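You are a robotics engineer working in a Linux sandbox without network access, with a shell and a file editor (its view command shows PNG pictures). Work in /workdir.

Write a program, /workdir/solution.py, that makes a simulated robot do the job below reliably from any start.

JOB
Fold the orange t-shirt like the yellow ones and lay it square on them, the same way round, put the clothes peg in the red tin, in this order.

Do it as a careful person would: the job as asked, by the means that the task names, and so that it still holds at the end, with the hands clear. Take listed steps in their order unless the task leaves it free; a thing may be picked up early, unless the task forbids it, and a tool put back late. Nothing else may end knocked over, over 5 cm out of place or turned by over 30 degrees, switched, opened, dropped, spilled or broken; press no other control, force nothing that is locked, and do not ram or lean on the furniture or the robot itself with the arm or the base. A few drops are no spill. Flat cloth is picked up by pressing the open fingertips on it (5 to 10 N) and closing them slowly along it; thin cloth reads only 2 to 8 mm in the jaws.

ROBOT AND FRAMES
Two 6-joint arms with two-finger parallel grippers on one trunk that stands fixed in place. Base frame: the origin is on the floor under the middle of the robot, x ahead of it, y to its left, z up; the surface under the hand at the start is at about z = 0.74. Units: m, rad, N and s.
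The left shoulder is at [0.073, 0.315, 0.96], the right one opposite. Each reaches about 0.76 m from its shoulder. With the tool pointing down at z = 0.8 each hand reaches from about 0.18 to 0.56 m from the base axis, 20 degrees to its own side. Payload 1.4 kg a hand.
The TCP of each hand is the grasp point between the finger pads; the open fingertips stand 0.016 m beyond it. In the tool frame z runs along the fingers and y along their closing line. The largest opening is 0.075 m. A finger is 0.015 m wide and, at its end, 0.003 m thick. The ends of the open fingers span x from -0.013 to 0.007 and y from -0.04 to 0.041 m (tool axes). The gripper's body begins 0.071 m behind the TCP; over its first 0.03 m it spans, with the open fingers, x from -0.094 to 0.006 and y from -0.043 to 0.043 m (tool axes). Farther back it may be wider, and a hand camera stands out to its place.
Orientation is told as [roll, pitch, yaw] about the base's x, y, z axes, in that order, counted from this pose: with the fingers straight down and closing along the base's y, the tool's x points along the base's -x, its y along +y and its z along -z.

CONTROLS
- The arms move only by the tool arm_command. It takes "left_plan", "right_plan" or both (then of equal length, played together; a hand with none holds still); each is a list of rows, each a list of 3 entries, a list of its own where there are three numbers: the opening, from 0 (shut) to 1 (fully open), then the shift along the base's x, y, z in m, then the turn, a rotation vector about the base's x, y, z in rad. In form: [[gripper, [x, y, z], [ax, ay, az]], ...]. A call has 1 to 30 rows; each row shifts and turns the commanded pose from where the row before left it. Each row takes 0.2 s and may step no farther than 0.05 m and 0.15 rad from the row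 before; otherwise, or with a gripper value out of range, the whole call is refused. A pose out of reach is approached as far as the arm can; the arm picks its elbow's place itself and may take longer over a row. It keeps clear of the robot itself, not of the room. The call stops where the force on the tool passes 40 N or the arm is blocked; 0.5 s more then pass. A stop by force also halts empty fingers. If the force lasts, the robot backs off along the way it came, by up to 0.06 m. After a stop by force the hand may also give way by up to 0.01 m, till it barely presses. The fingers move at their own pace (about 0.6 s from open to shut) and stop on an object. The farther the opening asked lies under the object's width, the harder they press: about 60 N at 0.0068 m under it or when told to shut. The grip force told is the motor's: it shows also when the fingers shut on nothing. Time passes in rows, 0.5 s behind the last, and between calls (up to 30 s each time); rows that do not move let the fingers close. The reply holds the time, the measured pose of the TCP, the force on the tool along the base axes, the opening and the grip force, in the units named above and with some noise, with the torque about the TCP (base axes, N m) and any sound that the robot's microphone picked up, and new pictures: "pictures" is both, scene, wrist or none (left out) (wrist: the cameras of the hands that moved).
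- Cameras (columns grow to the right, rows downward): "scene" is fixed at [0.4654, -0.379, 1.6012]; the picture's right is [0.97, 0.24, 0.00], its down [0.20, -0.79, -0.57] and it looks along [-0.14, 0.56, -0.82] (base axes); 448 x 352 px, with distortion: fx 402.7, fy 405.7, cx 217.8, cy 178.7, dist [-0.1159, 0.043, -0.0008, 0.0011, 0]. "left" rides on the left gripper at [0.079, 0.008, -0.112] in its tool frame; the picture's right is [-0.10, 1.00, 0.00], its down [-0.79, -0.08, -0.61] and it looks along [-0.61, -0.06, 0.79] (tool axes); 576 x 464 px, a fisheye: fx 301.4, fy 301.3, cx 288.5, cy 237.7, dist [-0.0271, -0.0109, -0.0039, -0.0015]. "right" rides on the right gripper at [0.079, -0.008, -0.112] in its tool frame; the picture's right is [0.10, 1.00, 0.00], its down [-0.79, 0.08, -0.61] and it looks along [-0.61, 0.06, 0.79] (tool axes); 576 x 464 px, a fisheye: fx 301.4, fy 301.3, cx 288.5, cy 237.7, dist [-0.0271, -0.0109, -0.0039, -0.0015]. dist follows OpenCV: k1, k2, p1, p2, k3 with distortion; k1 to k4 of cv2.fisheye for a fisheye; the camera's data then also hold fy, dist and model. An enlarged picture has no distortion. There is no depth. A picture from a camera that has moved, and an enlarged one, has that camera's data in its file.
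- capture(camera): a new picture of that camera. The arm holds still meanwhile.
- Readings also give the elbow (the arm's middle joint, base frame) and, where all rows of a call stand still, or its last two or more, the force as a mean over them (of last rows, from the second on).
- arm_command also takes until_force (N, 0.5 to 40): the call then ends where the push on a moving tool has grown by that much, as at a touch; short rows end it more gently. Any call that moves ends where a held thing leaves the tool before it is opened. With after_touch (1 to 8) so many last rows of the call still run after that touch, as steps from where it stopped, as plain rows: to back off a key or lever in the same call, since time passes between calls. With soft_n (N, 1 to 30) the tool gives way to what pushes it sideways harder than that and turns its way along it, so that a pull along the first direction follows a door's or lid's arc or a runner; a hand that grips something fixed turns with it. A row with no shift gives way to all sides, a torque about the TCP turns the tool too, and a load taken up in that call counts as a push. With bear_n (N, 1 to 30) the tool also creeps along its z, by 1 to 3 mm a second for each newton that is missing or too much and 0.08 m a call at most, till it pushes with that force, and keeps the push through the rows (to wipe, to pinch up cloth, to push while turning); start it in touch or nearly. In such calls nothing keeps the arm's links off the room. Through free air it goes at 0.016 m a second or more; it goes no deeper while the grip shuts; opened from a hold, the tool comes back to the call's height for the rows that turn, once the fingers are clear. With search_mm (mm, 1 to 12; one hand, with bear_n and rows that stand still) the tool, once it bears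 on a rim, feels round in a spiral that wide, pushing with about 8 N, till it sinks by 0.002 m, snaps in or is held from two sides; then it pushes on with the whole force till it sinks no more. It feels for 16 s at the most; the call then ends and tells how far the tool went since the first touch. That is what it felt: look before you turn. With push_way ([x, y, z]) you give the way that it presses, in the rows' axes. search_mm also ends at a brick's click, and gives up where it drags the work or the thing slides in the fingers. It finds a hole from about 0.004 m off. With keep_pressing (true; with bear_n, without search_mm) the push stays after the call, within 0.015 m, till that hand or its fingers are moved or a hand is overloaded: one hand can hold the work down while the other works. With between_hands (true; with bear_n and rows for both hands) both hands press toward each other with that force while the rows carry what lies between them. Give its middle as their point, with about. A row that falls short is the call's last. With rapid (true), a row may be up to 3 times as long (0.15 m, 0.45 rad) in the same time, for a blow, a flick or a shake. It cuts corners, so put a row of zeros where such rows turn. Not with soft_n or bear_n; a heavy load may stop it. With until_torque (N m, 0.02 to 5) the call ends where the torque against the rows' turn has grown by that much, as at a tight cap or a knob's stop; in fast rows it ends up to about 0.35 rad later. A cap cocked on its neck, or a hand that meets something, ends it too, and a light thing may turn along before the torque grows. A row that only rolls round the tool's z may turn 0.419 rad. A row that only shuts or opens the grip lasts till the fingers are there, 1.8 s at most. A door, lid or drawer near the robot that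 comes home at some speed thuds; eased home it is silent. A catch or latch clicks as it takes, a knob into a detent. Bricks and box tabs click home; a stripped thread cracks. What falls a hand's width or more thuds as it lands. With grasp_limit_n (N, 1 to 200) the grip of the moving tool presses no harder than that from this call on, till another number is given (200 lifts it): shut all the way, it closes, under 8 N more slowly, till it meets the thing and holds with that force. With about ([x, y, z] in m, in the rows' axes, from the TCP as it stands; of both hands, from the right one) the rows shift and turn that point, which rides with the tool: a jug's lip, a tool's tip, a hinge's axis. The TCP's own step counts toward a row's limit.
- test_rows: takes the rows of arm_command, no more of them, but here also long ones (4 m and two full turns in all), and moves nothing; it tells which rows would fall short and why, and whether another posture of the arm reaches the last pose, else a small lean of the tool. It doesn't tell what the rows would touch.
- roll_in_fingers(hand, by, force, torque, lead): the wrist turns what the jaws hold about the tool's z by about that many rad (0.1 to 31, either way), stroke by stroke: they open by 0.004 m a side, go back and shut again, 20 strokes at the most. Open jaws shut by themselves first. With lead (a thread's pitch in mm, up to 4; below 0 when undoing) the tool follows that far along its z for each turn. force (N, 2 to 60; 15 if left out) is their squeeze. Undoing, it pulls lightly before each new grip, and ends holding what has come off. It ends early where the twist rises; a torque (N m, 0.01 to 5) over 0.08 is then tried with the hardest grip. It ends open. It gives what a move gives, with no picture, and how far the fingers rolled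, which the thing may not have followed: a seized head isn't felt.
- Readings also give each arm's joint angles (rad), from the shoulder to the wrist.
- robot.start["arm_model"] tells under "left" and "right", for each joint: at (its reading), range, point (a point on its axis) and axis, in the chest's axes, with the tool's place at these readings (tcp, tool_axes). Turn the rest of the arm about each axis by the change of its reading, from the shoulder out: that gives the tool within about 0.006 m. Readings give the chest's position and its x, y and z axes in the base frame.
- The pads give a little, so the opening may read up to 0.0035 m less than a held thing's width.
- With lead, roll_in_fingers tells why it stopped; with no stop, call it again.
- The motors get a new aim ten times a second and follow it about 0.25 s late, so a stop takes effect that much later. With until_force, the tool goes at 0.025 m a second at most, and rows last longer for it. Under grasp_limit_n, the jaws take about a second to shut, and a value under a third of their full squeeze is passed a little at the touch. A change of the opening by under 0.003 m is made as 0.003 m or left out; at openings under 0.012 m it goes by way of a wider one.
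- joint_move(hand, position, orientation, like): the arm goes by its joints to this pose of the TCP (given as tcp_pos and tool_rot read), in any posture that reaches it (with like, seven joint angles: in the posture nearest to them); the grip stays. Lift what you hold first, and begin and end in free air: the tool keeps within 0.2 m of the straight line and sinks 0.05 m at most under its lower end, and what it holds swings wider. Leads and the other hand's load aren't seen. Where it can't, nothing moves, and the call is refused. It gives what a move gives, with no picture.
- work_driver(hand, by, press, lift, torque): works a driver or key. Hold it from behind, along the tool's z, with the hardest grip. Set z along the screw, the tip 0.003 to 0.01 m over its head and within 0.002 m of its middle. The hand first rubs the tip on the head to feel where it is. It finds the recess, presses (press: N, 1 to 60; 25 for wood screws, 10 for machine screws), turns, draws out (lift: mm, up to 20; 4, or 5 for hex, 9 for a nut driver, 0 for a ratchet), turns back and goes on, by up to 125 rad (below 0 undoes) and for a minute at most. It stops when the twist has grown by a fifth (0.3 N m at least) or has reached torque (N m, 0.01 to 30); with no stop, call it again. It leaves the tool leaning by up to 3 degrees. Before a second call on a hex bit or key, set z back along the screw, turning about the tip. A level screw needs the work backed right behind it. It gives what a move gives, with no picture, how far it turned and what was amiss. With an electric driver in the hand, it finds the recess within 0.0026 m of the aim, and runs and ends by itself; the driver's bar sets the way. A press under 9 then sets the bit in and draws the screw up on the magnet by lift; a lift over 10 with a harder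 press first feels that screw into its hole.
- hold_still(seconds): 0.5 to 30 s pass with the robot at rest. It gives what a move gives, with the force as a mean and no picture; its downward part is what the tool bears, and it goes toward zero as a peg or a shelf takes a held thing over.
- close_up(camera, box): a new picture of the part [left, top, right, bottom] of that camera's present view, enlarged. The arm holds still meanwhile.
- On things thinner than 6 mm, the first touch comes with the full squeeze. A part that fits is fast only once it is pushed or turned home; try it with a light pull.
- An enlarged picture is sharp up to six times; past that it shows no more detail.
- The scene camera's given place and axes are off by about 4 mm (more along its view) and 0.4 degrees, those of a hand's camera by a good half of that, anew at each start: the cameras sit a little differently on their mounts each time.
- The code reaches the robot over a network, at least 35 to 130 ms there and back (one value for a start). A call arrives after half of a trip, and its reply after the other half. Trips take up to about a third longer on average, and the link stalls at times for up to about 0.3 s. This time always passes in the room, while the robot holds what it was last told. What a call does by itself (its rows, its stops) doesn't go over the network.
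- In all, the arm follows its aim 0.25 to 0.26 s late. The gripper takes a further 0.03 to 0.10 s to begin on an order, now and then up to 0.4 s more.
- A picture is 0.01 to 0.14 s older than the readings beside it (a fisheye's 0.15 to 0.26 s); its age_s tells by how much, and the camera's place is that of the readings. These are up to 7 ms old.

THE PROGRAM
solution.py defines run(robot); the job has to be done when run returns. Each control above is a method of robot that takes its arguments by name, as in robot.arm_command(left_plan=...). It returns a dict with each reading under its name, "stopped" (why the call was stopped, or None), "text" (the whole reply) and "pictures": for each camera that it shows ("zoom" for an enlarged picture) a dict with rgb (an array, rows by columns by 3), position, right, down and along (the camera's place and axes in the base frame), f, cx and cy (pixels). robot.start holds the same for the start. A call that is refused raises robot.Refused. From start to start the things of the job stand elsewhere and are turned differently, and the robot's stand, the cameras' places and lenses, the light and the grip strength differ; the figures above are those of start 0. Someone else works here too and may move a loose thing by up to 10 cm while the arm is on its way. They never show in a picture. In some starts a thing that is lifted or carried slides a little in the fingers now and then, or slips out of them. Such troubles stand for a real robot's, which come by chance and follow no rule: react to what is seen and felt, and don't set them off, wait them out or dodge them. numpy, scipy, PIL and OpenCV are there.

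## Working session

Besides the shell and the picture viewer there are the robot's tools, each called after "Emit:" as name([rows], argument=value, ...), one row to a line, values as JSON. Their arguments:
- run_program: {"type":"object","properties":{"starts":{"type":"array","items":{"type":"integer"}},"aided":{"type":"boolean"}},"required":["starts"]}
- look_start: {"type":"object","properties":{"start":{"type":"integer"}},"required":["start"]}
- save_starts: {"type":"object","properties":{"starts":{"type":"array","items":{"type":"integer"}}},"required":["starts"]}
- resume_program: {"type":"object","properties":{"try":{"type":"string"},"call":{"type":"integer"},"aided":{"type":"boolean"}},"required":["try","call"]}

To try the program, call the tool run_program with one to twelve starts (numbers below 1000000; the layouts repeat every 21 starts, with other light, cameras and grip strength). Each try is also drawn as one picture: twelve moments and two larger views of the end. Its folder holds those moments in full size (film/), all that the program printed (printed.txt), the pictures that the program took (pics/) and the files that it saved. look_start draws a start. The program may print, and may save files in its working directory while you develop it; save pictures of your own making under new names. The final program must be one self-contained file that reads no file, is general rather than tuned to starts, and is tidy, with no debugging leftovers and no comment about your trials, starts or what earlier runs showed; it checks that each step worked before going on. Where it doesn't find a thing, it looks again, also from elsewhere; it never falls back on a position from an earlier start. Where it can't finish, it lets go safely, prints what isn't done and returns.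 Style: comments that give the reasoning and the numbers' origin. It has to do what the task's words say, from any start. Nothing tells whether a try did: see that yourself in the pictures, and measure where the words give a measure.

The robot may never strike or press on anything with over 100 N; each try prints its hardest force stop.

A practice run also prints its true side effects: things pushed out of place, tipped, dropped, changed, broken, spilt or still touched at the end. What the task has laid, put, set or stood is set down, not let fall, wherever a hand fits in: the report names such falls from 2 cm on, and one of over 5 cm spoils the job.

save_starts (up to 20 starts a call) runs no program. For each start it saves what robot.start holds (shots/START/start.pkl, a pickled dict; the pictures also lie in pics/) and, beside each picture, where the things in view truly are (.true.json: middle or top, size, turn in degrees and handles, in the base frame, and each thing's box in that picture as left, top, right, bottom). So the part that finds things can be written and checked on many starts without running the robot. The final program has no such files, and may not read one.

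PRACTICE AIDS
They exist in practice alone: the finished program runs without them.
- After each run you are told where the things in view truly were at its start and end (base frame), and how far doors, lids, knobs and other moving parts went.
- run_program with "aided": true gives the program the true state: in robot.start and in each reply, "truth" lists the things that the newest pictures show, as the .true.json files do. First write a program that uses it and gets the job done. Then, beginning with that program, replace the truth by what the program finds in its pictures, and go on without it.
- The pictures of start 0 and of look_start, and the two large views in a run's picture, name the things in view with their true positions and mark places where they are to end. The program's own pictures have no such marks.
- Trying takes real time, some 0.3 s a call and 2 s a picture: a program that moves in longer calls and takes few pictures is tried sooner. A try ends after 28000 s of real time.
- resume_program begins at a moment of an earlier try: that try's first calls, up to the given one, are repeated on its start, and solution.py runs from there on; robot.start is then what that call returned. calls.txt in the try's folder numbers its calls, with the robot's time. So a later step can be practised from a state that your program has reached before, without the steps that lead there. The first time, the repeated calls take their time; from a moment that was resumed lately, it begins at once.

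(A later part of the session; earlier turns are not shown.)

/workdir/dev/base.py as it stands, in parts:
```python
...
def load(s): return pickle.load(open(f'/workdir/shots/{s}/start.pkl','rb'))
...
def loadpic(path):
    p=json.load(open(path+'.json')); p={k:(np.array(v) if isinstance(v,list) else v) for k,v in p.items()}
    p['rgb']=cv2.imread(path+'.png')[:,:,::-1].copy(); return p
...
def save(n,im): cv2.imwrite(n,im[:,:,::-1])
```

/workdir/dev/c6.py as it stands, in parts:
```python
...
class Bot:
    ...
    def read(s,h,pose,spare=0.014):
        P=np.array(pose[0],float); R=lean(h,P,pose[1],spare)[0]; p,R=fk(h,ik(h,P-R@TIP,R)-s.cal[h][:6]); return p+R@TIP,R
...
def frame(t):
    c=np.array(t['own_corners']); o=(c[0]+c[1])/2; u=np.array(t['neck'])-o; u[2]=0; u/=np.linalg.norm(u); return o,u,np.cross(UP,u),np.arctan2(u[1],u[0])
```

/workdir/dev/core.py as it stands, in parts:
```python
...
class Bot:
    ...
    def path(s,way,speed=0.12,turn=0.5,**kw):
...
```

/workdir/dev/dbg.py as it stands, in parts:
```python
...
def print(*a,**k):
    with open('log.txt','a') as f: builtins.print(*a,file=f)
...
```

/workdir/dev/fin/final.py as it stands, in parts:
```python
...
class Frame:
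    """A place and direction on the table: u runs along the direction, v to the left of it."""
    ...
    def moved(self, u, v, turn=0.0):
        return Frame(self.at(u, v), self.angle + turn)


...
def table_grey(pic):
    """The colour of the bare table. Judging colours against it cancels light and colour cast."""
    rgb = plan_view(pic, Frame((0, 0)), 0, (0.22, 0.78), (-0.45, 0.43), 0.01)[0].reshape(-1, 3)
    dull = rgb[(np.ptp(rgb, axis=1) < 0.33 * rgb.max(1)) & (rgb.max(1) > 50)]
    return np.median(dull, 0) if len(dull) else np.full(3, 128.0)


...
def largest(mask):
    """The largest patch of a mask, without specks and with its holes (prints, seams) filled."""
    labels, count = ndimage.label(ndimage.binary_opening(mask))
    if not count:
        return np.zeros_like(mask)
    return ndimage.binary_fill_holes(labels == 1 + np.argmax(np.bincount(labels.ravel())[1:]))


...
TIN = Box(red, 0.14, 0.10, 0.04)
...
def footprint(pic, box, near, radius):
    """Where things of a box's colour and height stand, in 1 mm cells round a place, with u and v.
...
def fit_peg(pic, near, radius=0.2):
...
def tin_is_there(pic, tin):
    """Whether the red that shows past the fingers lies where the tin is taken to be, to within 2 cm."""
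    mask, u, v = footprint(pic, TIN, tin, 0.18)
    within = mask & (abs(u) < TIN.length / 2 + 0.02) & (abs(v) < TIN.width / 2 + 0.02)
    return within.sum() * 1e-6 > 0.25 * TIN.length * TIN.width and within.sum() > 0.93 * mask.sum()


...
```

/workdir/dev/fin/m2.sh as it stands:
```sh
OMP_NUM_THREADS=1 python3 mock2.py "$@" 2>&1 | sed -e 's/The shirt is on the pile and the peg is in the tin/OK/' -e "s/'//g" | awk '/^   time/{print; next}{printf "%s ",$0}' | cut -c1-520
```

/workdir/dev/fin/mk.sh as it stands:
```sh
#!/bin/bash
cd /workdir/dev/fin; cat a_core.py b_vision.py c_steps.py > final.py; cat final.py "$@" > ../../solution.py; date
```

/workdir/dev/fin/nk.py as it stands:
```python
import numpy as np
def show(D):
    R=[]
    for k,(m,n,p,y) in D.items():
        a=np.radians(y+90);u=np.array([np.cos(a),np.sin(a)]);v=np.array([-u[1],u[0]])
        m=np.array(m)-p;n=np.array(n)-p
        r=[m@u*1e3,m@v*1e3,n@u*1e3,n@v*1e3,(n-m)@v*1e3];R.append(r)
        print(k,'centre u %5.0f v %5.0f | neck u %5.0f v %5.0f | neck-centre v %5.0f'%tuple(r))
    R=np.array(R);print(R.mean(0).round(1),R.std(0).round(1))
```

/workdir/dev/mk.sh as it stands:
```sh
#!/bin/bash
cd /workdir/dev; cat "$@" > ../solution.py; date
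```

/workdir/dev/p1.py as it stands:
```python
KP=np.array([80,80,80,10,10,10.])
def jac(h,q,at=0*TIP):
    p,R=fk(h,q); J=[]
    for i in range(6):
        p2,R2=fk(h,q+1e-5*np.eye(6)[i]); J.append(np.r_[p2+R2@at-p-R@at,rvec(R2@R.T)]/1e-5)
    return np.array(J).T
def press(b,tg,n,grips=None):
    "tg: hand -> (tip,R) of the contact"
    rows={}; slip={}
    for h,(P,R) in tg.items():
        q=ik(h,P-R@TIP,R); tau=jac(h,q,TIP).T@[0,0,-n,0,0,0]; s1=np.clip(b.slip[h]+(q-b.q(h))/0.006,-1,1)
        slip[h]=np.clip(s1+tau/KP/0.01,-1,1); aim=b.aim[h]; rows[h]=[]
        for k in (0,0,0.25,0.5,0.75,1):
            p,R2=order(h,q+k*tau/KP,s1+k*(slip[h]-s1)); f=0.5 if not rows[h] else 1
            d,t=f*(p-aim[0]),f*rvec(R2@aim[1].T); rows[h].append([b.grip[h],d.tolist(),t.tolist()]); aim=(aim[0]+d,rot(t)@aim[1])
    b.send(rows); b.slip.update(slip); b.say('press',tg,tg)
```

View /workdir/dev/o.png

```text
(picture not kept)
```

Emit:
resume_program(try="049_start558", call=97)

```text
start 558: the program ran to its end; ended at 198 s after 0 calls; force stops 0; side effects: clothes peg was let fall 4 cm into its place; picture: runs/050_start558/film.png
truly, at the start (base frame, m): orange t-shirt middle [0.423, -0.221, 0.742], its own corners (two of the hem, then the upper outer ends) [[0.193, -0.053, 0.742], [0.19, -0.385, 0.742], [0.536, -0.474, 0.743], [0.54, 0.03, 0.743]], the middle of its top edge [0.626, -0.223, 0.742], 100% lying open; clothes peg middle [0.519, 0.378, 0.747], turned -135.0 degrees; peg tin top [0.628, 0.169, 0.744], turned -65.0 degrees; folded yellow t-shirt middle [0.285, 0.295, 0.771], turned -89.0 degrees; folded yellow t-shirt middle [0.295, 0.287, 0.75], turned -92.0 degrees; red tin middle [0.628, 0.169, 0.76], turned -65.0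 degrees
truly, at the end (base frame, m): orange t-shirt middle [0.276, 0.296, 0.795], its own corners (two of the hem, then the upper outer ends) [[0.375, 0.346, 0.786], [0.367, 0.26, 0.79], [0.346, 0.292, 0.787], [0.317, 0.242, 0.808]], the middle of its top edge [0.389, 0.303, 0.783], 27% lying open; clothes peg middle [0.523, 0.381, 0.747], turned -122.0 degrees; peg tin top [0.628, 0.169, 0.744], turned -65.0 degrees; porch post middle [0.24, -0.575, 0.764], turned -90.0 degrees; gable with a hole middle [0.245, -0.635, 0.777], turned 0.0 degrees; porch post middle [0.32, -0.575, 0.764], turned -90.0 degrees; red tin middle [0.628, 0.169, 0.76], turned -65.0 degrees; folded yellow t-shirt middle [0.285, 0.295, 0.771], turned -89.0 degrees; long plain log middle [0.245, -0.695, 0.75], turned 0.0 degrees; folded yellow t-shirt middle [0.295, 0.287, 0.75], turned -92.0 degrees; chimney middle [0.42, -0.575, 0.759], turned -90.0 degrees; long green log middle [0.245, -0.745, 0.75], turned 0.0 degrees; plain gable middle [0.425, -0.635, 0.777], turned 0.0 degrees; long plain log middle [0.245, -0.795, 0.75], turned 0.0 degrees; long green log middle [0.425, -0.695, 0.75], turned 0.0 degrees; long plain log middle [0.425, -0.745, 0.75], turned 0.0 degrees
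{'stopped': 'stopped in row 5 (left hand): the held thing left the tool; the commanded pose is now the measured one', 'time': 197.5, 'left_tcp_pos': [0.5213, 0.3708, 0.8576], 'left_width': 0.0, 'left_finger_force': 44.7}
```

```bash
cd /workdir/dev/fin; ./mk.sh; md5sum ../../solution.py
```

```text
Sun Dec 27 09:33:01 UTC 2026
f148474c8e0e827a6b0ac742837aa2ab  ../../solution.py
```

```bash
cd /workdir/dev/fin; python3 - <<'E'
s=open('c_steps.py').read()
old="""    mask, u, v = footprint(pic, TIN, tin, 0.18)
"""
new="""    mask, u, v = footprint(pic, TIN, tin, 0.18)
    mask = largest(mask)    # the tin tinges the fingers red as well
"""
assert s.count(old)==1
open('c_steps.py','w').write(s.replace(old,new))
E
cat a_core.py b_vision.py c_steps.py > final.py; cat > y7.py <<'E'
import sys,glob,pickle; sys.path.insert(0,'..')
from base import loadpic
import final as N, final_run49 as O
import numpy as np
C=[]
for f in sorted(glob.glob('/workdir/runs/*/kept.pkl')):
    for a in dict(pickle.load(open(f,'rb'))).get('tin_is_there',[]):
        if 'grey' in a[0]: C.append((a[0],a[1]['frame']))
for n in (145,154):
    p=loadpic(f'/workdir/runs/049_start562/pics/{n}_left'); p['grey']=N.table_grey(p); C.append((p,((0.59,0.252),np.radians(-64))))
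print(len(C))
for name,M in (('old',O),('new',N)):
    print(name,'in place:',sum(M.tin_is_there(p,M.Frame(*f)) for p,f in C),'| wrongly accepted at 4 cm off:',[int(sum(M.tin_is_there(p,M.Frame(*f).moved(*d)) for p,f in C)) for d in ((.04,0),(-.04,0),(0,.04),(0,-.04))])
E
python3 y7.py
```

```text
Traceback (most recent call last):
  File "/workdir/dev/fin/y7.py", line 7, in <module>
    for a in dict(pickle.load(open(f,'rb'))).get('tin_is_there',[]):
             ~~~~^^^^^^^^^^^^^^^^^^^^^^^^^^^
ValueError: dictionary update sequence element #0 has length 8; 2 is required
```

```bash
cd /workdir/dev/fin; python3 - <<'E'
s=open('y7.py').read()
s=s.replace("    for a in dict(pickle.load(open(f,'rb'))).get('tin_is_there',[]):","    try: K=dict(pickle.load(open(f,'rb')))\n    except ValueError: continue\n    for a in K.get('tin_is_there',[]):")
open('y7.py','w').write(s)
E
python3 y7.py
```

```text
63
old in place: 61 | wrongly accepted at 4 cm off: [22, 9, 3, 1]
new in place: 63 | wrongly accepted at 4 cm off: [22, 9, 3, 1]
```

```bash
cd /workdir/dev/fin; ./mk.sh; cmp final.py ../../solution.py && echo plain; awk 'length>110' final.py; grep -c "pickle\|truth\|open(" ../../solution.py; cp final.py final_run51.py; cp c_steps.py c_steps_run51.py; md5sum ../../solution.py; bash m2.sh 0 2>&1 | tail -1 | tail -c 40
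```

```text
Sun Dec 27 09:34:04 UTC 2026
plain
0
a4f41d4dea5eb19c52d701b92a57ba7a  ../../solution.py
7 {left: 14}; OK.    time 160 calls 108
```

Emit:
run_program(starts=[568,569,570,571,572,573,574,575,576,577,578,579])

```text
start 568: the program ran to its end; ended at 214 s after 109 calls; force stops 0; side effects: none; picture: runs/051_start568/film.png
truly, at the start (base frame, m): orange t-shirt middle [0.497, -0.113, 0.742], its own corners (two of the hem, then the upper outer ends) [[0.288, 0.081, 0.742], [0.247, -0.249, 0.742], [0.579, -0.377, 0.743], [0.642, 0.123, 0.743]], the middle of its top edge [0.698, -0.138, 0.742], 100% lying open; clothes peg middle [0.537, 0.368, 0.747], turned -89.0 degrees; peg tin top [0.653, 0.319, 0.744], turned -67.0 degrees; folded yellow t-shirt middle [0.341, 0.342, 0.771], turned -106.0 degrees; folded yellow t-shirt middle [0.348, 0.332, 0.75], turned -109.0 degrees
truly, at the end (base frame, m): orange t-shirt middle [0.33, 0.341, 0.795], its own corners (two of the hem, then the upper outer ends) [[0.425, 0.342, 0.793], [0.389, 0.292, 0.786], [0.373, 0.328, 0.791], [0.377, 0.282, 0.8]], the middle of its top edge [0.446, 0.312, 0.783], 28% lying open; clothes peg middle [0.655, 0.31, 0.751], turned -95.0 degrees; peg tin top [0.653, 0.319, 0.744], turned -67.0 degrees; porch post middle [0.29, -0.525, 0.764], turned -90.0 degrees; gable with a hole middle [0.295, -0.585, 0.777], turned 0.0 degrees; porch post middle [0.37, -0.525, 0.764], turned -90.0 degrees; long plain log middle [0.295, -0.645, 0.75], turned 0.0 degrees; long green log middle [0.295, -0.695, 0.75], turned 0.0 degrees; chimney middle [0.47, -0.525, 0.759], turned -90.0 degrees; long plain log middle [0.295, -0.745, 0.75], turned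 0.0 degrees; plain gable middle [0.475, -0.585, 0.777], turned 0.0 degrees; long green log middle [0.475, -0.645, 0.75], turned 0.0 degrees; long plain log middle [0.295, -0.795, 0.75], turned 0.0 degrees; folded yellow t-shirt middle [0.341, 0.342, 0.771], turned -106.0 degrees; long plain log middle [0.475, -0.695, 0.75], turned 0.0 degrees; folded yellow t-shirt middle [0.348, 0.332, 0.75], turned -109.0 degrees
The shirt is on the pile and the peg is in the tin.

start 569: the program ran to its end; ended at 214 s after 113 calls; force stops 0; side effects: none; picture: runs/051_start569/film.png
truly, at the start (base frame, m): orange t-shirt middle [0.44, -0.093, 0.742], its own corners (two of the hem, then the upper outer ends) [[0.171, 0.002, 0.742], [0.264, -0.318, 0.742], [0.621, -0.303, 0.743], [0.479, 0.181, 0.743]], the middle of its top edge [0.635, -0.036, 0.742], 100% lying open; clothes peg middle [0.53, 0.397, 0.747], turned 87.0 degrees; peg tin top [0.693, 0.199, 0.744], turned -83.0 degrees; folded yellow t-shirt middle [0.284, 0.352, 0.771], turned -89.0 degrees; folded yellow t-shirt middle [0.295, 0.344, 0.75], turned -92.0 degrees
truly, at the end (base frame, m): orange t-shirt middle [0.278, 0.354, 0.796], its own corners (two of the hem, then the upper outer ends) [[0.37, 0.358, 0.793], [0.362, 0.352, 0.791], [0.321, 0.363, 0.797], [0.326, 0.308, 0.803]], the middle of its top edge [0.38, 0.35, 0.784], 25% lying open; clothes peg middle [0.713, 0.187, 0.751], turned 79.0 degrees; peg tin top [0.693, 0.199, 0.744], turned -83.0 degrees; porch post middle [0.24, -0.525, 0.764], turned -90.0 degrees; gable with a hole middle [0.245, -0.585, 0.777], turned 0.0 degrees; porch post middle [0.32, -0.525, 0.764], turned -90.0 degrees; long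 plain log middle [0.245, -0.645, 0.75], turned 0.0 degrees; long green log middle [0.245, -0.695, 0.75], turned 0.0 degrees; chimney middle [0.42, -0.525, 0.759], turned -90.0 degrees; plain gable middle [0.425, -0.585, 0.777], turned 0.0 degrees; long plain log middle [0.245, -0.745, 0.75], turned 0.0 degrees; long green log middle [0.425, -0.645, 0.75], turned 0.0 degrees; folded yellow t-shirt middle [0.284, 0.352, 0.771], turned -89.0 degrees; long plain log middle [0.425, -0.695, 0.75], turned 0.0 degrees; folded yellow t-shirt middle [0.295, 0.344, 0.75], turned -92.0 degrees; long plain log middle [0.245, -0.795, 0.75], turned 0.0 degrees
The shirt is on the pile and the peg is in the tin.

start 570: the program ran to its end; ended at 222 s after 110 calls; force stops 0; side effects: none; picture: runs/051_start570/film.png
truly, at the start (base frame, m): orange t-shirt middle [0.41, -0.187, 0.742], its own corners (two of the hem, then the upper outer ends) [[0.176, -0.024, 0.742], [0.181, -0.357, 0.742], [0.529, -0.437, 0.742], [0.521, 0.067, 0.743]], the middle of its top edge [0.613, -0.184, 0.742], 100% lying open; clothes peg middle [0.474, 0.278, 0.747], turned -90.0 degrees; peg tin top [0.592, 0.255, 0.744], turned -65.0 degrees; folded yellow t-shirt middle [0.292, 0.279, 0.771], turned -79.0 degrees; folded yellow t-shirt middle [0.305, 0.279, 0.75], turned -82.0 degrees
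truly, at the end (base frame, m): orange t-shirt middle [0.288, 0.275, 0.795], its own corners (two of the hem, then the upper outer ends) [[0.375, 0.335, 0.794], [0.369, 0.275, 0.797], [0.346, 0.296, 0.795], [0.334, 0.239, 0.798]], the middle of its top edge [0.397, 0.294, 0.783], 28% lying open; clothes peg middle [0.6, 0.259, 0.751], turned -79.0 degrees; peg tin top [0.592, 0.255, 0.744], turned -65.0 degrees; porch post middle [0.24, -0.575, 0.764], turned -90.0 degrees; porch post middle [0.32, -0.575, 0.764], turned -90.0 degrees; gable with a hole middle [0.245, -0.635, 0.777], turned 0.0 degrees; long plain log middle [0.245, -0.695, 0.75], turned 0.0 degrees; chimney middle [0.42, -0.575, 0.759], turned -90.0 degrees; plain gable middle [0.425, -0.635, 0.777], turned 0.0 degrees; long green log middle [0.245, -0.745, 0.75], turned 0.0 degrees; long green log middle [0.425, -0.695, 0.75], turned 0.0 degrees; long plain log middle [0.245, -0.795, 0.75], turned 0.0 degrees; long plain log middle [0.425, -0.745, 0.75], turned 0.0 degrees; long plain log middle [0.245, -0.845, 0.75], turned 0.0 degrees; folded yellow t-shirt middle [0.292, 0.279, 0.771], turned -79.0 degrees; long plain log middle [0.425, -0.795, 0.75], turned 0.0 degrees
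The shirt is on the pile and the peg is in the tin.

start 571: the program ran to its end; ended at 208 s after 111 calls; force stops 0; side effects: none; picture: runs/051_start571/film.png
truly, at the start (base frame, m): orange t-shirt middle [0.492, -0.098, 0.742], its own corners (two of the hem, then the upper outer ends) [[0.234, 0.025, 0.742], [0.294, -0.303, 0.742], [0.65, -0.326, 0.743], [0.56, 0.171, 0.743]], the middle of its top edge [0.692, -0.062, 0.742], 100% lying open; clothes peg middle [0.515, 0.396, 0.747], turned -73.0 degrees; peg tin top [0.668, 0.339, 0.744], turned -112.0 degrees; folded yellow t-shirt middle [0.336, 0.309, 0.771], turned -88.0 degrees; folded yellow t-shirt middle [0.347, 0.302, 0.75], turned -90.0 degrees
truly, at the end (base frame, m): orange t-shirt middle [0.334, 0.31, 0.795], its own corners (two of the hem, then the upper outer ends) [[0.406, 0.357, 0.793], [0.423, 0.302, 0.785], [0.392, 0.327, 0.787], [0.389, 0.255, 0.804]], the middle of its top edge [0.452, 0.307, 0.781], 28% lying open; clothes peg middle [0.693, 0.325, 0.751], turned -112.0 degrees; peg tin top [0.669, 0.339, 0.744], turned -112.0 degrees; gable with a hole middle [0.295, -0.535, 0.777], turned 0.0 degrees; porch post middle [0.29, -0.475, 0.764], turned -90.0 degrees; long plain log middle [0.295, -0.595, 0.75], turned 0.0 degrees; long green log middle [0.295, -0.645, 0.75], turned 0.0 degrees; porch post middle [0.37, -0.475, 0.764], turned -90.0 degrees; long plain log middle [0.295, -0.695, 0.75], turned 0.0 degrees; long plain log middle [0.295, -0.745, 0.75], turned 0.0 degrees; plain gable middle [0.475, -0.535, 0.777], turned 0.0 degrees; chimney middle [0.47, -0.475, 0.759], turned -90.0 degrees; long green log middle [0.475, -0.595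, 0.75], turned 0.0 degrees; folded yellow t-shirt middle [0.336, 0.309, 0.771], turned -88.0 degrees; long plain log middle [0.475, -0.695, 0.75], turned 0.0 degrees; folded yellow t-shirt middle [0.347, 0.302, 0.75], turned -90.0 degrees
The shirt is on the pile and the peg is in the tin.

start 572: the program ran to its end; ended at 219 s after 111 calls; force stops 0; side effects: none; picture: runs/051_start572/film.png
truly, at the start (base frame, m): orange t-shirt middle [0.446, -0.208, 0.742], its own corners (two of the hem, then the upper outer ends) [[0.185, -0.092, 0.742], [0.253, -0.418, 0.742], [0.61, -0.431, 0.743], [0.507, 0.063, 0.743]], the middle of its top edge [0.645, -0.166, 0.742], 100% lying open; clothes peg middle [0.502, 0.163, 0.747], turned -103.0 degrees; peg tin top [0.635, 0.218, 0.744], turned -68.0 degrees; folded yellow t-shirt middle [0.286, 0.307, 0.771], turned -95.0 degrees; folded yellow t-shirt middle [0.295, 0.294, 0.75], turned -98.0 degrees; porch post middle [0.32, -0.575, 0.764], turned -90.0 degrees; chimney middle [0.42, -0.575, 0.759], turned -90.0 degrees; porch post middle [0.24, -0.575, 0.764], turned -90.0 degrees
truly, at the end (base frame, m): orange t-shirt middle [0.275, 0.306, 0.794], its own corners (two of the hem, then the upper outer ends) [[0.388, 0.367, 0.792], [0.387, 0.279, 0.791], [0.327, 0.357, 0.803], [0.307, 0.25, 0.798]], the middle of its top edge [0.38, 0.289, 0.793], 27% lying open; clothes peg middle [0.64, 0.221, 0.751], turned -83.0 degrees; peg tin top [0.635, 0.218, 0.744], turned -68.0 degrees; porch post middle [0.24, -0.575, 0.764], turned -90.0 degrees; porch post middle [0.32, -0.575, 0.764], turned -90.0 degrees; gable with a hole middle [0.245, -0.635, 0.777], turned 0.0 degrees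; chimney middle [0.42, -0.575, 0.759], turned -90.0 degrees; long plain log middle [0.245, -0.695, 0.75], turned 0.0 degrees; plain gable middle [0.425, -0.635, 0.777], turned 0.0 degrees; long green log middle [0.245, -0.745, 0.75], turned 0.0 degrees; long green log middle [0.425, -0.695, 0.75], turned 0.0 degrees; long plain log middle [0.245, -0.795, 0.75], turned 0.0 degrees; long plain log middle [0.425, -0.745, 0.75], turned 0.0 degrees; folded yellow t-shirt middle [0.286, 0.307, 0.771], turned -95.0 degrees; folded yellow t-shirt middle [0.295, 0.294, 0.75], turned -98.0 degrees; long plain log middle [0.245, -0.845, 0.75], turned 0.0 degrees
The shirt is on the pile and the peg is in the tin.

start 573: the program ran to its end; ended at 208 s after 110 calls; force stops 0; side effects: none; picture: runs/051_start573/film.png
truly, at the start (base frame, m): orange t-shirt middle [0.45, -0.177, 0.742], its own corners (two of the hem, then the upper outer ends) [[0.209, -0.025, 0.742], [0.229, -0.357, 0.742], [0.58, -0.421, 0.743], [0.549, 0.082, 0.743]], the middle of its top edge [0.653, -0.164, 0.742], 100% lying open; clothes peg middle [0.486, 0.206, 0.747], turned -89.0 degrees; peg tin top [0.637, 0.212, 0.744], turned -99.0 degrees; folded yellow t-shirt middle [0.305, 0.282, 0.771], turned -82.0 degrees; folded yellow t-shirt middle [0.319, 0.281, 0.75], turned -84.0 degrees; red tin middle [0.637, 0.212, 0.76], turned -99.0 degrees
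truly, at the end (base frame, m): orange t-shirt middle [0.301, 0.278, 0.796], its own corners (two of the hem, then the upper outer ends) [[0.37, 0.31, 0.805], [0.378, 0.286, 0.796], [0.348, 0.303, 0.79], [0.355, 0.231, 0.8]], the middle of its top edge [0.413, 0.289, 0.783], 28% lying open; clothes peg middle [0.666, 0.204, 0.751], turned -100.0 degrees; peg tin top [0.637, 0.212, 0.744], turned -99.0 degrees; porch post middle [0.24, -0.575, 0.764], turned -90.0 degrees; porch post middle [0.32, -0.575, 0.764], turned -90.0 degrees; gable with a hole middle [0.245, -0.635, 0.777], turned 0.0 degrees; long plain log middle [0.245, -0.695, 0.75], turned 0.0 degrees; chimney middle [0.42, -0.575, 0.759], turned -90.0 degrees; plain gable middle [0.425, -0.635, 0.777], turned 0.0 degrees; long green log middle [0.245, -0.745, 0.75], turned 0.0 degrees; long green log middle [0.425, -0.695, 0.75], turned 0.0 degrees; long plain log middle [0.245, -0.795, 0.75], turned 0.0 degrees; long plain log middle [0.425, -0.745, 0.75], turned 0.0 degrees; long plain log middle [0.245, -0.845, 0.75], turned 0.0 degrees; folded yellow t-shirt middle [0.305, 0.282, 0.771], turned -82.0 degrees; long plain log middle [0.425, -0.795, 0.75], turned 0.0 degrees
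The shirt is on the pile and the peg is in the tin.

start 574: the program ran to its end; ended at 213 s after 111 calls; force stops 0; side effects: none; picture: runs/051_start574/film.png
truly, at the start (base frame, m): orange t-shirt middle [0.46, -0.157, 0.742], its own corners (two of the hem, then the upper outer ends) [[0.235, 0.017, 0.742], [0.223, -0.315, 0.742], [0.566, -0.413, 0.743], [0.583, 0.091, 0.742]], the middle of its top edge [0.663, -0.164, 0.742], 100% lying open; clothes peg middle [0.524, 0.334, 0.747], turned -87.0 degrees; peg tin top [0.736, 0.279, 0.744], turned -86.0 degrees; folded yellow t-shirt middle [0.356, 0.293, 0.771], turned -84.0 degrees; folded yellow t-shirt middle [0.369, 0.291, 0.75], turned -86.0 degrees
truly, at the end (base frame, m): orange t-shirt middle [0.357, 0.296, 0.795], its own corners (two of the hem, then the upper outer ends) [[0.434, 0.31, 0.79], [0.431, 0.289, 0.786], [0.411, 0.315, 0.797], [0.416, 0.245, 0.802]], the middle of its top edge [0.473, 0.309, 0.778], 27% lying open; clothes peg middle [0.762, 0.284, 0.751], turned -79.0 degrees; peg tin top [0.736, 0.279, 0.744], turned -86.0 degrees; porch post middle [0.29, -0.525, 0.764], turned -90.0 degrees; gable with a hole middle [0.295, -0.585, 0.777], turned 0.0 degrees; porch post middle [0.37, -0.525, 0.764], turned -90.0 degrees; long plain log middle [0.295, -0.645, 0.75], turned 0.0 degrees; long green log middle [0.295, -0.695, 0.75], turned 0.0 degrees; chimney middle [0.47, -0.525, 0.759], turned -90.0 degrees; long plain log middle [0.295, -0.745, 0.75], turned 0.0 degrees; plain gable middle [0.475, -0.585, 0.777], turned 0.0 degrees; long plain log middle [0.295, -0.795, 0.75], turned 0.0 degrees; long plain log middle [0.475, -0.695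, 0.75], turned 0.0 degrees; folded yellow t-shirt middle [0.356, 0.293, 0.771], turned -84.0 degrees; long plain log middle [0.475, -0.745, 0.75], turned 0.0 degrees; folded yellow t-shirt middle [0.369, 0.291, 0.75], turned -86.0 degrees
The shirt is on the pile and the peg is in the tin.

start 575: the program ran to its end; ended at 203 s after 109 calls; force stops 0; side effects: none; picture: runs/051_start575/film.png
truly, at the start (base frame, m): orange t-shirt middle [0.458, -0.14, 0.742], its own corners (two of the hem, then the upper outer ends) [[0.218, 0.014, 0.742], [0.236, -0.318, 0.742], [0.586, -0.386, 0.743], [0.559, 0.118, 0.743]], the middle of its top edge [0.661, -0.129, 0.742], 100% lying open; clothes peg middle [0.554, 0.269, 0.747], turned -76.0 degrees; peg tin top [0.667, 0.286, 0.744], turned -72.0 degrees; folded yellow t-shirt middle [0.347, 0.293, 0.771], turned -92.0 degrees; folded yellow t-shirt middle [0.357, 0.283, 0.75], turned -94.0 degrees
truly, at the end (base frame, m): orange t-shirt middle [0.339, 0.29, 0.795], its own corners (two of the hem, then the upper outer ends) [[0.427, 0.315, 0.792], [0.426, 0.273, 0.791], [0.396, 0.296, 0.791], [0.388, 0.239, 0.8]], the middle of its top edge [0.452, 0.295, 0.783], 27% lying open; clothes peg middle [0.683, 0.29, 0.751], turned -85.0 degrees; peg tin top [0.667, 0.286, 0.744], turned -72.0 degrees; porch post middle [0.29, -0.525, 0.764], turned -90.0 degrees; gable with a hole middle [0.295, -0.585, 0.777], turned 0.0 degrees; porch post middle [0.37, -0.525, 0.764], turned -90.0 degrees; long plain log middle [0.295, -0.645, 0.75], turned 0.0 degrees; long green log middle [0.295, -0.695, 0.75], turned 0.0 degrees; long plain log middle [0.295, -0.745, 0.75], turned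 0.0 degrees; chimney middle [0.47, -0.525, 0.759], turned -90.0 degrees; plain gable middle [0.475, -0.585, 0.777], turned 0.0 degrees; long plain log middle [0.295, -0.795, 0.75], turned 0.0 degrees; long plain log middle [0.475, -0.695, 0.75], turned 0.0 degrees; folded yellow t-shirt middle [0.347, 0.293, 0.771], turned -92.0 degrees; long plain log middle [0.475, -0.745, 0.75], turned 0.0 degrees; folded yellow t-shirt middle [0.357, 0.283, 0.75], turned -94.0 degrees
The shirt is on the pile and the peg is in the tin.

start 576: the program ran to its end; ended at 203 s after 110 calls; force stops 0; side effects: none; picture: runs/051_start576/film.png
truly, at the start (base frame, m): orange t-shirt middle [0.428, -0.172, 0.742], its own corners (two of the hem, then the upper outer ends) [[0.189, -0.017, 0.742], [0.205, -0.349, 0.742], [0.554, -0.418, 0.743], [0.53, 0.086, 0.743]], the middle of its top edge [0.631, -0.162, 0.742], 100% lying open; clothes peg middle [0.514, 0.224, 0.747], turned -95.0 degrees; peg tin top [0.643, 0.215, 0.744], turned -57.0 degrees; folded yellow t-shirt middle [0.304, 0.319, 0.771], turned -83.0 degrees; folded yellow t-shirt middle [0.317, 0.317, 0.75], turned -86.0 degrees; red tin middle [0.643, 0.215, 0.76], turned -57.0 degrees
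truly, at the end (base frame, m): orange t-shirt middle [0.302, 0.325, 0.796], its own corners (two of the hem, then the upper outer ends) [[0.362, 0.35, 0.8], [0.382, 0.322, 0.789], [0.358, 0.344, 0.794], [0.363, 0.28, 0.804]], the middle of its top edge [0.419, 0.327, 0.781], 28% lying open; clothes peg middle [0.645, 0.209, 0.751], turned -81.0 degrees; peg tin top [0.643, 0.215, 0.744], turned -57.0 degrees; porch post middle [0.24, -0.525, 0.764], turned -90.0 degrees; gable with a hole middle [0.245, -0.585, 0.777], turned 0.0 degrees; porch post middle [0.32, -0.525, 0.764], turned -90.0 degrees; long plain log middle [0.245, -0.645, 0.75], turned 0.0 degrees; long green log middle [0.245, -0.695, 0.75], turned 0.0 degrees; chimney middle [0.42, -0.525, 0.759], turned -90.0 degrees; plain gable middle [0.425, -0.585, 0.777], turned 0.0 degrees; long plain log middle [0.245, -0.745, 0.75], turned 0.0 degrees; long green log middle [0.425, -0.645, 0.75], turned 0.0 degrees; long plain log middle [0.245, -0.795, 0.75], turned 0.0 degrees; long plain log middle [0.425, -0.695, 0.75], turned 0.0 degrees; folded yellow t-shirt middle [0.304, 0.319, 0.771], turned -83.0 degrees; folded yellow t-shirt middle [0.317, 0.317, 0.75], turned -86.0 degrees
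The shirt is on the pile and the peg is in the tin.

start 577: the program ran to its end; ended at 207 s after 110 calls; force stops 0; side effects: none; picture: runs/051_start577/film.png
truly, at the start (base frame, m): orange t-shirt middle [0.43, -0.207, 0.742], its own corners (two of the hem, then the upper outer ends) [[0.182, -0.066, 0.742], [0.218, -0.397, 0.742], [0.571, -0.446, 0.743], [0.517, 0.056, 0.743]], the middle of its top edge [0.632, -0.186, 0.742], 100% lying open; clothes peg middle [0.485, 0.236, 0.747], turned -95.0 degrees; peg tin top [0.586, 0.319, 0.744], turned -68.0 degrees; folded yellow t-shirt middle [0.291, 0.293, 0.771], turned -96.0 degrees; folded yellow t-shirt middle [0.3, 0.279, 0.75], turned -98.0 degrees; red tin middle [0.586, 0.319, 0.76], turned -68.0 degrees
truly, at the end (base frame, m): orange t-shirt middle [0.29, 0.298, 0.795], its own corners (two of the hem, then the upper outer ends) [[0.392, 0.317, 0.792], [0.373, 0.279, 0.792], [0.347, 0.292, 0.795], [0.333, 0.24, 0.801]], the middle of its top edge [0.403, 0.296, 0.783], 26% lying open; clothes peg middle [0.597, 0.324, 0.751], turned -78.0 degrees; peg tin top [0.586, 0.319, 0.744], turned -68.0 degrees; porch post middle [0.24, -0.575, 0.764], turned -90.0 degrees; gable with a hole middle [0.245, -0.635, 0.777], turned 0.0 degrees; porch post middle [0.32, -0.575, 0.764], turned -90.0 degrees; long plain log middle [0.245, -0.695, 0.75], turned 0.0 degrees; chimney middle [0.42, -0.575, 0.759], turned -90.0 degrees; long green log middle [0.245, -0.745, 0.75], turned 0.0 degrees; plain gable middle [0.425, -0.635, 0.777], turned 0.0 degrees; long plain log middle [0.245, -0.795, 0.75], turned 0.0 degrees; long green log middle [0.425, -0.695, 0.75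], turned 0.0 degrees; folded yellow t-shirt middle [0.291, 0.293, 0.771], turned -96.0 degrees; long plain log middle [0.425, -0.745, 0.75], turned 0.0 degrees; folded yellow t-shirt middle [0.3, 0.279, 0.75], turned -98.0 degrees; long plain log middle [0.245, -0.845, 0.75], turned 0.0 degrees
The shirt is on the pile and the peg is in the tin.

start 578: the program ran to its end; ended at 214 s after 109 calls; force stops 0; side effects: none; picture: runs/051_start578/film.png
truly, at the start (base frame, m): orange t-shirt middle [0.503, -0.158, 0.742], its own corners (two of the hem, then the upper outer ends) [[0.224, -0.1, 0.742], [0.358, -0.404, 0.742], [0.709, -0.343, 0.743], [0.506, 0.119, 0.743]], the middle of its top edge [0.688, -0.077, 0.742], 100% lying open; clothes peg middle [0.539, 0.258, 0.747], turned -83.0 degrees; peg tin top [0.679, 0.31, 0.744], turned -94.0 degrees; folded yellow t-shirt middle [0.314, 0.307, 0.771], turned -93.0 degrees; folded yellow t-shirt middle [0.324, 0.296, 0.75], turned -95.0 degrees
truly, at the end (base frame, m): orange t-shirt middle [0.308, 0.308, 0.796], its own corners (two of the hem, then the upper outer ends) [[0.41, 0.363, 0.792], [0.375, 0.302, 0.796], [0.361, 0.317, 0.788], [0.357, 0.256, 0.802]], the middle of its top edge [0.427, 0.311, 0.782], 29% lying open; clothes peg middle [0.694, 0.313, 0.751], turned -93.0 degrees; peg tin top [0.679, 0.31, 0.744], turned -94.0 degrees; porch post middle [0.29, -0.525, 0.764], turned -90.0 degrees; gable with a hole middle [0.295, -0.585, 0.777], turned 0.0 degrees; porch post middle [0.37, -0.525, 0.764], turned -90.0 degrees; long plain log middle [0.295, -0.645, 0.75], turned 0.0 degrees; long green log middle [0.295, -0.695, 0.75], turned 0.0 degrees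; long plain log middle [0.295, -0.745, 0.75], turned 0.0 degrees; chimney middle [0.47, -0.525, 0.759], turned -90.0 degrees; plain gable middle [0.475, -0.585, 0.777], turned 0.0 degrees; long plain log middle [0.295, -0.795, 0.75], turned 0.0 degrees; folded yellow t-shirt middle [0.314, 0.307, 0.771], turned -93.0 degrees; long plain log middle [0.475, -0.695, 0.75], turned 0.0 degrees; folded yellow t-shirt middle [0.324, 0.296, 0.75], turned -95.0 degrees; long plain log middle [0.475, -0.745, 0.75], turned 0.0 degrees
The shirt is on the pile and the peg is in the tin.

start 579: the program ran to its end; ended at 225 s after 126 calls; force stops 0; side effects: none; picture: runs/051_start579/film.png
truly, at the start (base frame, m): orange t-shirt middle [0.423, -0.221, 0.742], its own corners (two of the hem, then the upper outer ends) [[0.193, -0.053, 0.742], [0.19, -0.385, 0.742], [0.536, -0.474, 0.743], [0.54, 0.03, 0.743]], the middle of its top edge [0.626, -0.223, 0.742], 100% lying open; clothes peg middle [0.519, 0.378, 0.747], turned -135.0 degrees; peg tin top [0.628, 0.169, 0.744], turned -65.0 degrees; folded yellow t-shirt middle [0.285, 0.295, 0.771], turned -89.0 degrees; folded yellow t-shirt middle [0.295, 0.287, 0.75], turned -92.0 degrees; red tin middle [0.628, 0.169, 0.76], turned -65.0 degrees
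truly, at the end (base frame, m): orange t-shirt middle [0.28, 0.3, 0.796], its own corners (two of the hem, then the upper outer ends) [[0.355, 0.301, 0.797], [0.372, 0.273, 0.792], [0.322, 0.31, 0.787], [0.333, 0.253, 0.805]], the middle of its top edge [0.393, 0.298, 0.783], 26% lying open; clothes peg middle [0.641, 0.163, 0.751], turned -96.0 degrees; peg tin top [0.628, 0.169, 0.744], turned -65.0 degrees; porch post middle [0.24, -0.575, 0.764], turned -90.0 degrees; gable with a hole middle [0.245, -0.635, 0.777], turned 0.0 degrees; porch post middle [0.32, -0.575, 0.764], turned -90.0 degrees; long plain log middle [0.245, -0.695, 0.75], turned 0.0 degrees; chimney middle [0.42, -0.575, 0.759], turned -90.0 degrees; long green log middle [0.245, -0.745, 0.75], turned 0.0 degrees; long plain log middle [0.245, -0.795, 0.75], turned 0.0 degrees; long green log middle [0.425, -0.695, 0.75], turned 0.0 degrees; folded yellow t-shirt middle [0.285, 0.295, 0.771], turned -89.0 degrees; long plain log middle [0.425, -0.745, 0.75], turned 0.0 degrees; long plain log middle [0.245, -0.845, 0.75], turned 0.0 degrees; folded yellow t-shirt middle [0.295, 0.287, 0.75], turned -92.0 degrees; long plain log middle [0.425, -0.795, 0.75], turned 0.0 degrees
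The shirt is on the pile and the peg is in the tin.
```

```bash
cd /workdir/dev/fin; python3 p1.py 051; python3 - <<'E'
import nk
nk.show({568:([0.33,0.341],[0.446,0.312],[0.341,0.342],-106),569:([0.278,0.354],[0.38,0.35],[0.284,0.352],-89),570:([0.288,0.275],[0.397,0.294],[0.292,0.279],-79),571:([0.334,0.31],[0.452,0.307],[0.336,0.309],-88),572:([0.275,0.306],[0.38,0.289],[0.286,0.307],-95),573:([0.301,0.278],[0.413,0.289],[0.305,0.282],-82),574:([0.357,0.296],[0.473,0.309],[0.356,0.293],-84),575:([0.339,0.29],[0.452,0.295],[0.347,0.293],-92),576:([0.302,0.325],[0.419,0.327],[0.304,0.319],-83),577:([0.29,0.298],[0.403,0.296],[0.291,0.293],-96),578:([0.308,0.308],[0.427,0.311],[0.314,0.307],-93),579:([0.28,0.3],[0.393,0.298],[0.285,0.295],-89)})
E
ls ../../runs/051_start579/pics | grep png | sed 's/.png//' | tail -16 | tr '\n' ' '; echo; sed -n '84,126p' ../../runs/051_start579/calls.txt | awk '{printf "%s:%s%s ", $1,$2,substr($4,1,2)}'; echo; md5sum ../../solution.py ../../runs/051_start579/solution.py
```

```text
568 u  -115  111 len  226 | v   -94   95 width  189 | far   -95   97 near   -93   86 | sun  -31 | cam shift 8
569 u  -111  110 len  221 | v   -88   99 width  187 | far   -88  101 near   -85   95 | sun  -28 | cam shift 23
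570 u  -103  116 len  219 | v   -99   89 width  188 | far   -98   90 near   -98   86 | sun  -39 | cam shift 20
571 u  -108  119 len  227 | v   -87   99 width  186 | far   -88  101 near   -83   91 | sun  -34 | cam shift 5
572 u  -108  110 len  218 | v   -99   98 width  197 | far   -99  100 near   -94   80 | sun  -40 | cam shift 20
573 u  -111  112 len  223 | v   -94   86 width  180 | far   -92   88 near   -94   84 | sun  -37 | cam shift 8
574 u  -107  121 len  228 | v   -82   93 width  175 | far   -84   92 near   -77   94 | sun  -26 | cam shift 13
575 u  -115  112 len  227 | v   -92   94 width  186 | far   -89   96 near   -92   83 | sun  -31 | cam shift 17
576 u  -109  117 len  226 | v   -85   97 width  182 | far   -82   95 near   -85   97 | sun  -33 | cam shift 12
577 u  -109  117 len  226 | v   -83  101 width  184 | far   -79  102 near   -81   87 | sun  -22 | cam shift 9
578 u  -107  116 len  223 | v   -90   97 width  187 | far   -82   99 near   -90   91 | sun  -29 | cam shift 18
579 u  -102  117 len  219 | v   -84   94 width  178 | far   -80   96 near   -84   88 | sun  -27 | cam shift 17
568 centre u   -10 v    -4 | neck u   109 v     0 | neck-centre v     4
569 centre u    -6 v     2 | neck u    96 v    -4 | neck-centre v    -6
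570 centre u    -5 v    -3 | neck u   106 v    -5 | neck-centre v    -2
571 centre u    -2 v     1 | neck u   116 v    -6 | neck-centre v    -7
572 centre u   -11 v    -2 | neck u    95 v   -10 | neck-centre v    -8
573 centre u    -5 v    -3 | neck u   108 v    -8 | neck-centre v    -5
574 centre u     1 v     3 | neck u   118 v     4 | neck-centre v     1
575 centre u    -8 v    -3 | neck u   105 v     6 | neck-centre v     9
576 centre u    -1 v     6 | neck u   115 v    -6 | neck-centre v   -12
577 centre u    -2 v     5 | neck u   111 v    15 | neck-centre v    10
578 centre u    -6 v     1 | neck u   113 v    10 | neck-centre v     9
579 centre u    -5 v     5 | neck u   108 v     1 | neck-centre v    -4
[ -4.9   0.6 108.3  -0.3  -0.9] [3.5 3.5 6.9 7.3 7.1]
076_right 086_zoom 104_left 105_zoom 108_left 109_zoom 113_left 116_left 123_zoom 126_left 127_zoom 130_left 134_left 144_left 148_zoom 151_left 
84:168.2ar 85:169.5ho 86:169.5ca 87:169.7cl 88:173.5ar 89:174.8ho 90:174.8ca 91:177.3ar 92:178.6ho 93:178.6ca 94:179.6ar 95:181.4ar 96:182.2ar 97:185.3ar 98:186.9ar 99:186.9cl 100:188.8ar 101:190.0ho 102:190.0ca 103:190.1cl 104:192.6ar 105:193.9ho 106:193.9ca 107:196.6ar 108:197.8ho 109:197.9ca 110:198.8ar 111:200.6ar 112:201.5ar 113:204.0ar 114:205.7ar 115:209.1ar 116:209.8ar 117:211.1ho 118:211.1ca 119:212.9ar 120:213.9ar 121:216.7ar 122:216.7cl 123:218.6ar 124:219.8ho 125:219.9ca 126:224.7ar 
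a4f41d4dea5eb19c52d701b92a57ba7a  ../../solution.py
a4f41d4dea5eb19c52d701b92a57ba7a  ../../runs/051_start579/solution.py
```

View /workdir/dev/o.png

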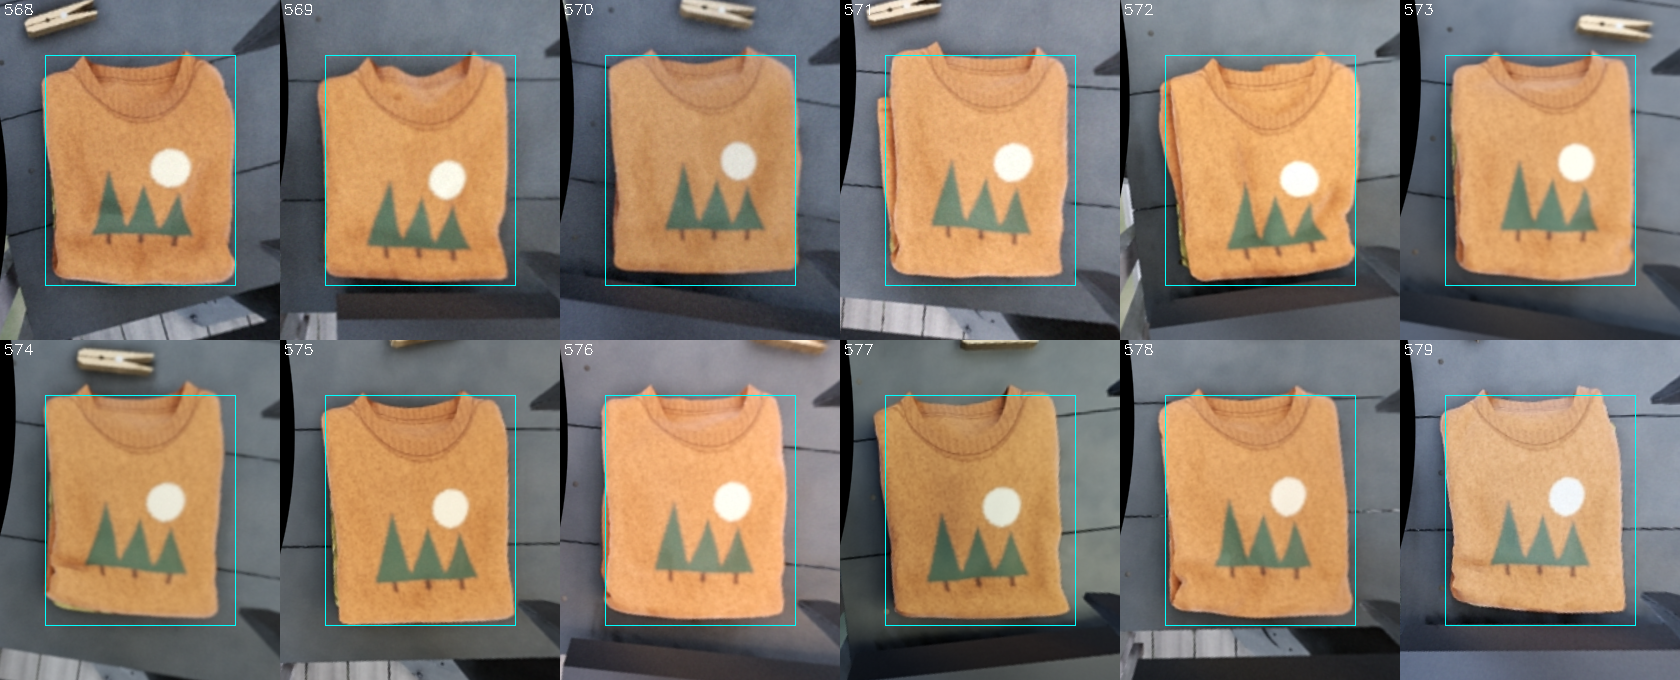

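```bash
cd /workdir/dev/fin; python3 - <<'E'
import sys; sys.path.insert(0,'..')
from base import loadpic,save
from final import *
d='/workdir/runs/051_start579/pics/'; g=table_grey(loadpic(d+'000_scene')); ims=[]
for n in ('109_zoom','116_left','123_zoom','151_left'):
    p=loadpic(d+n)
    if 'zoom' in n:
        p['grey']=g; f=fit_peg(p,Frame((0.55,0.24)),0.3); print(n,f.frame and (f.frame.origin.round(3),np.degrees(f.frame.angle).round()))
    ims.append(cv2.resize(p['rgb'],(400,320)))
save('../o.png',np.hstack(ims))
E
cmp final.py ../../solution.py && echo plain; grep -n -i "start [0-9]\|trial\|earlier run\|debug" ../../solution.py
```

```text
109_zoom (array([0.503, 0.371, 0.74 ]), np.float64(45.0))
123_zoom (array([0.498, 0.375, 0.74 ]), np.float64(45.0))
plain
```

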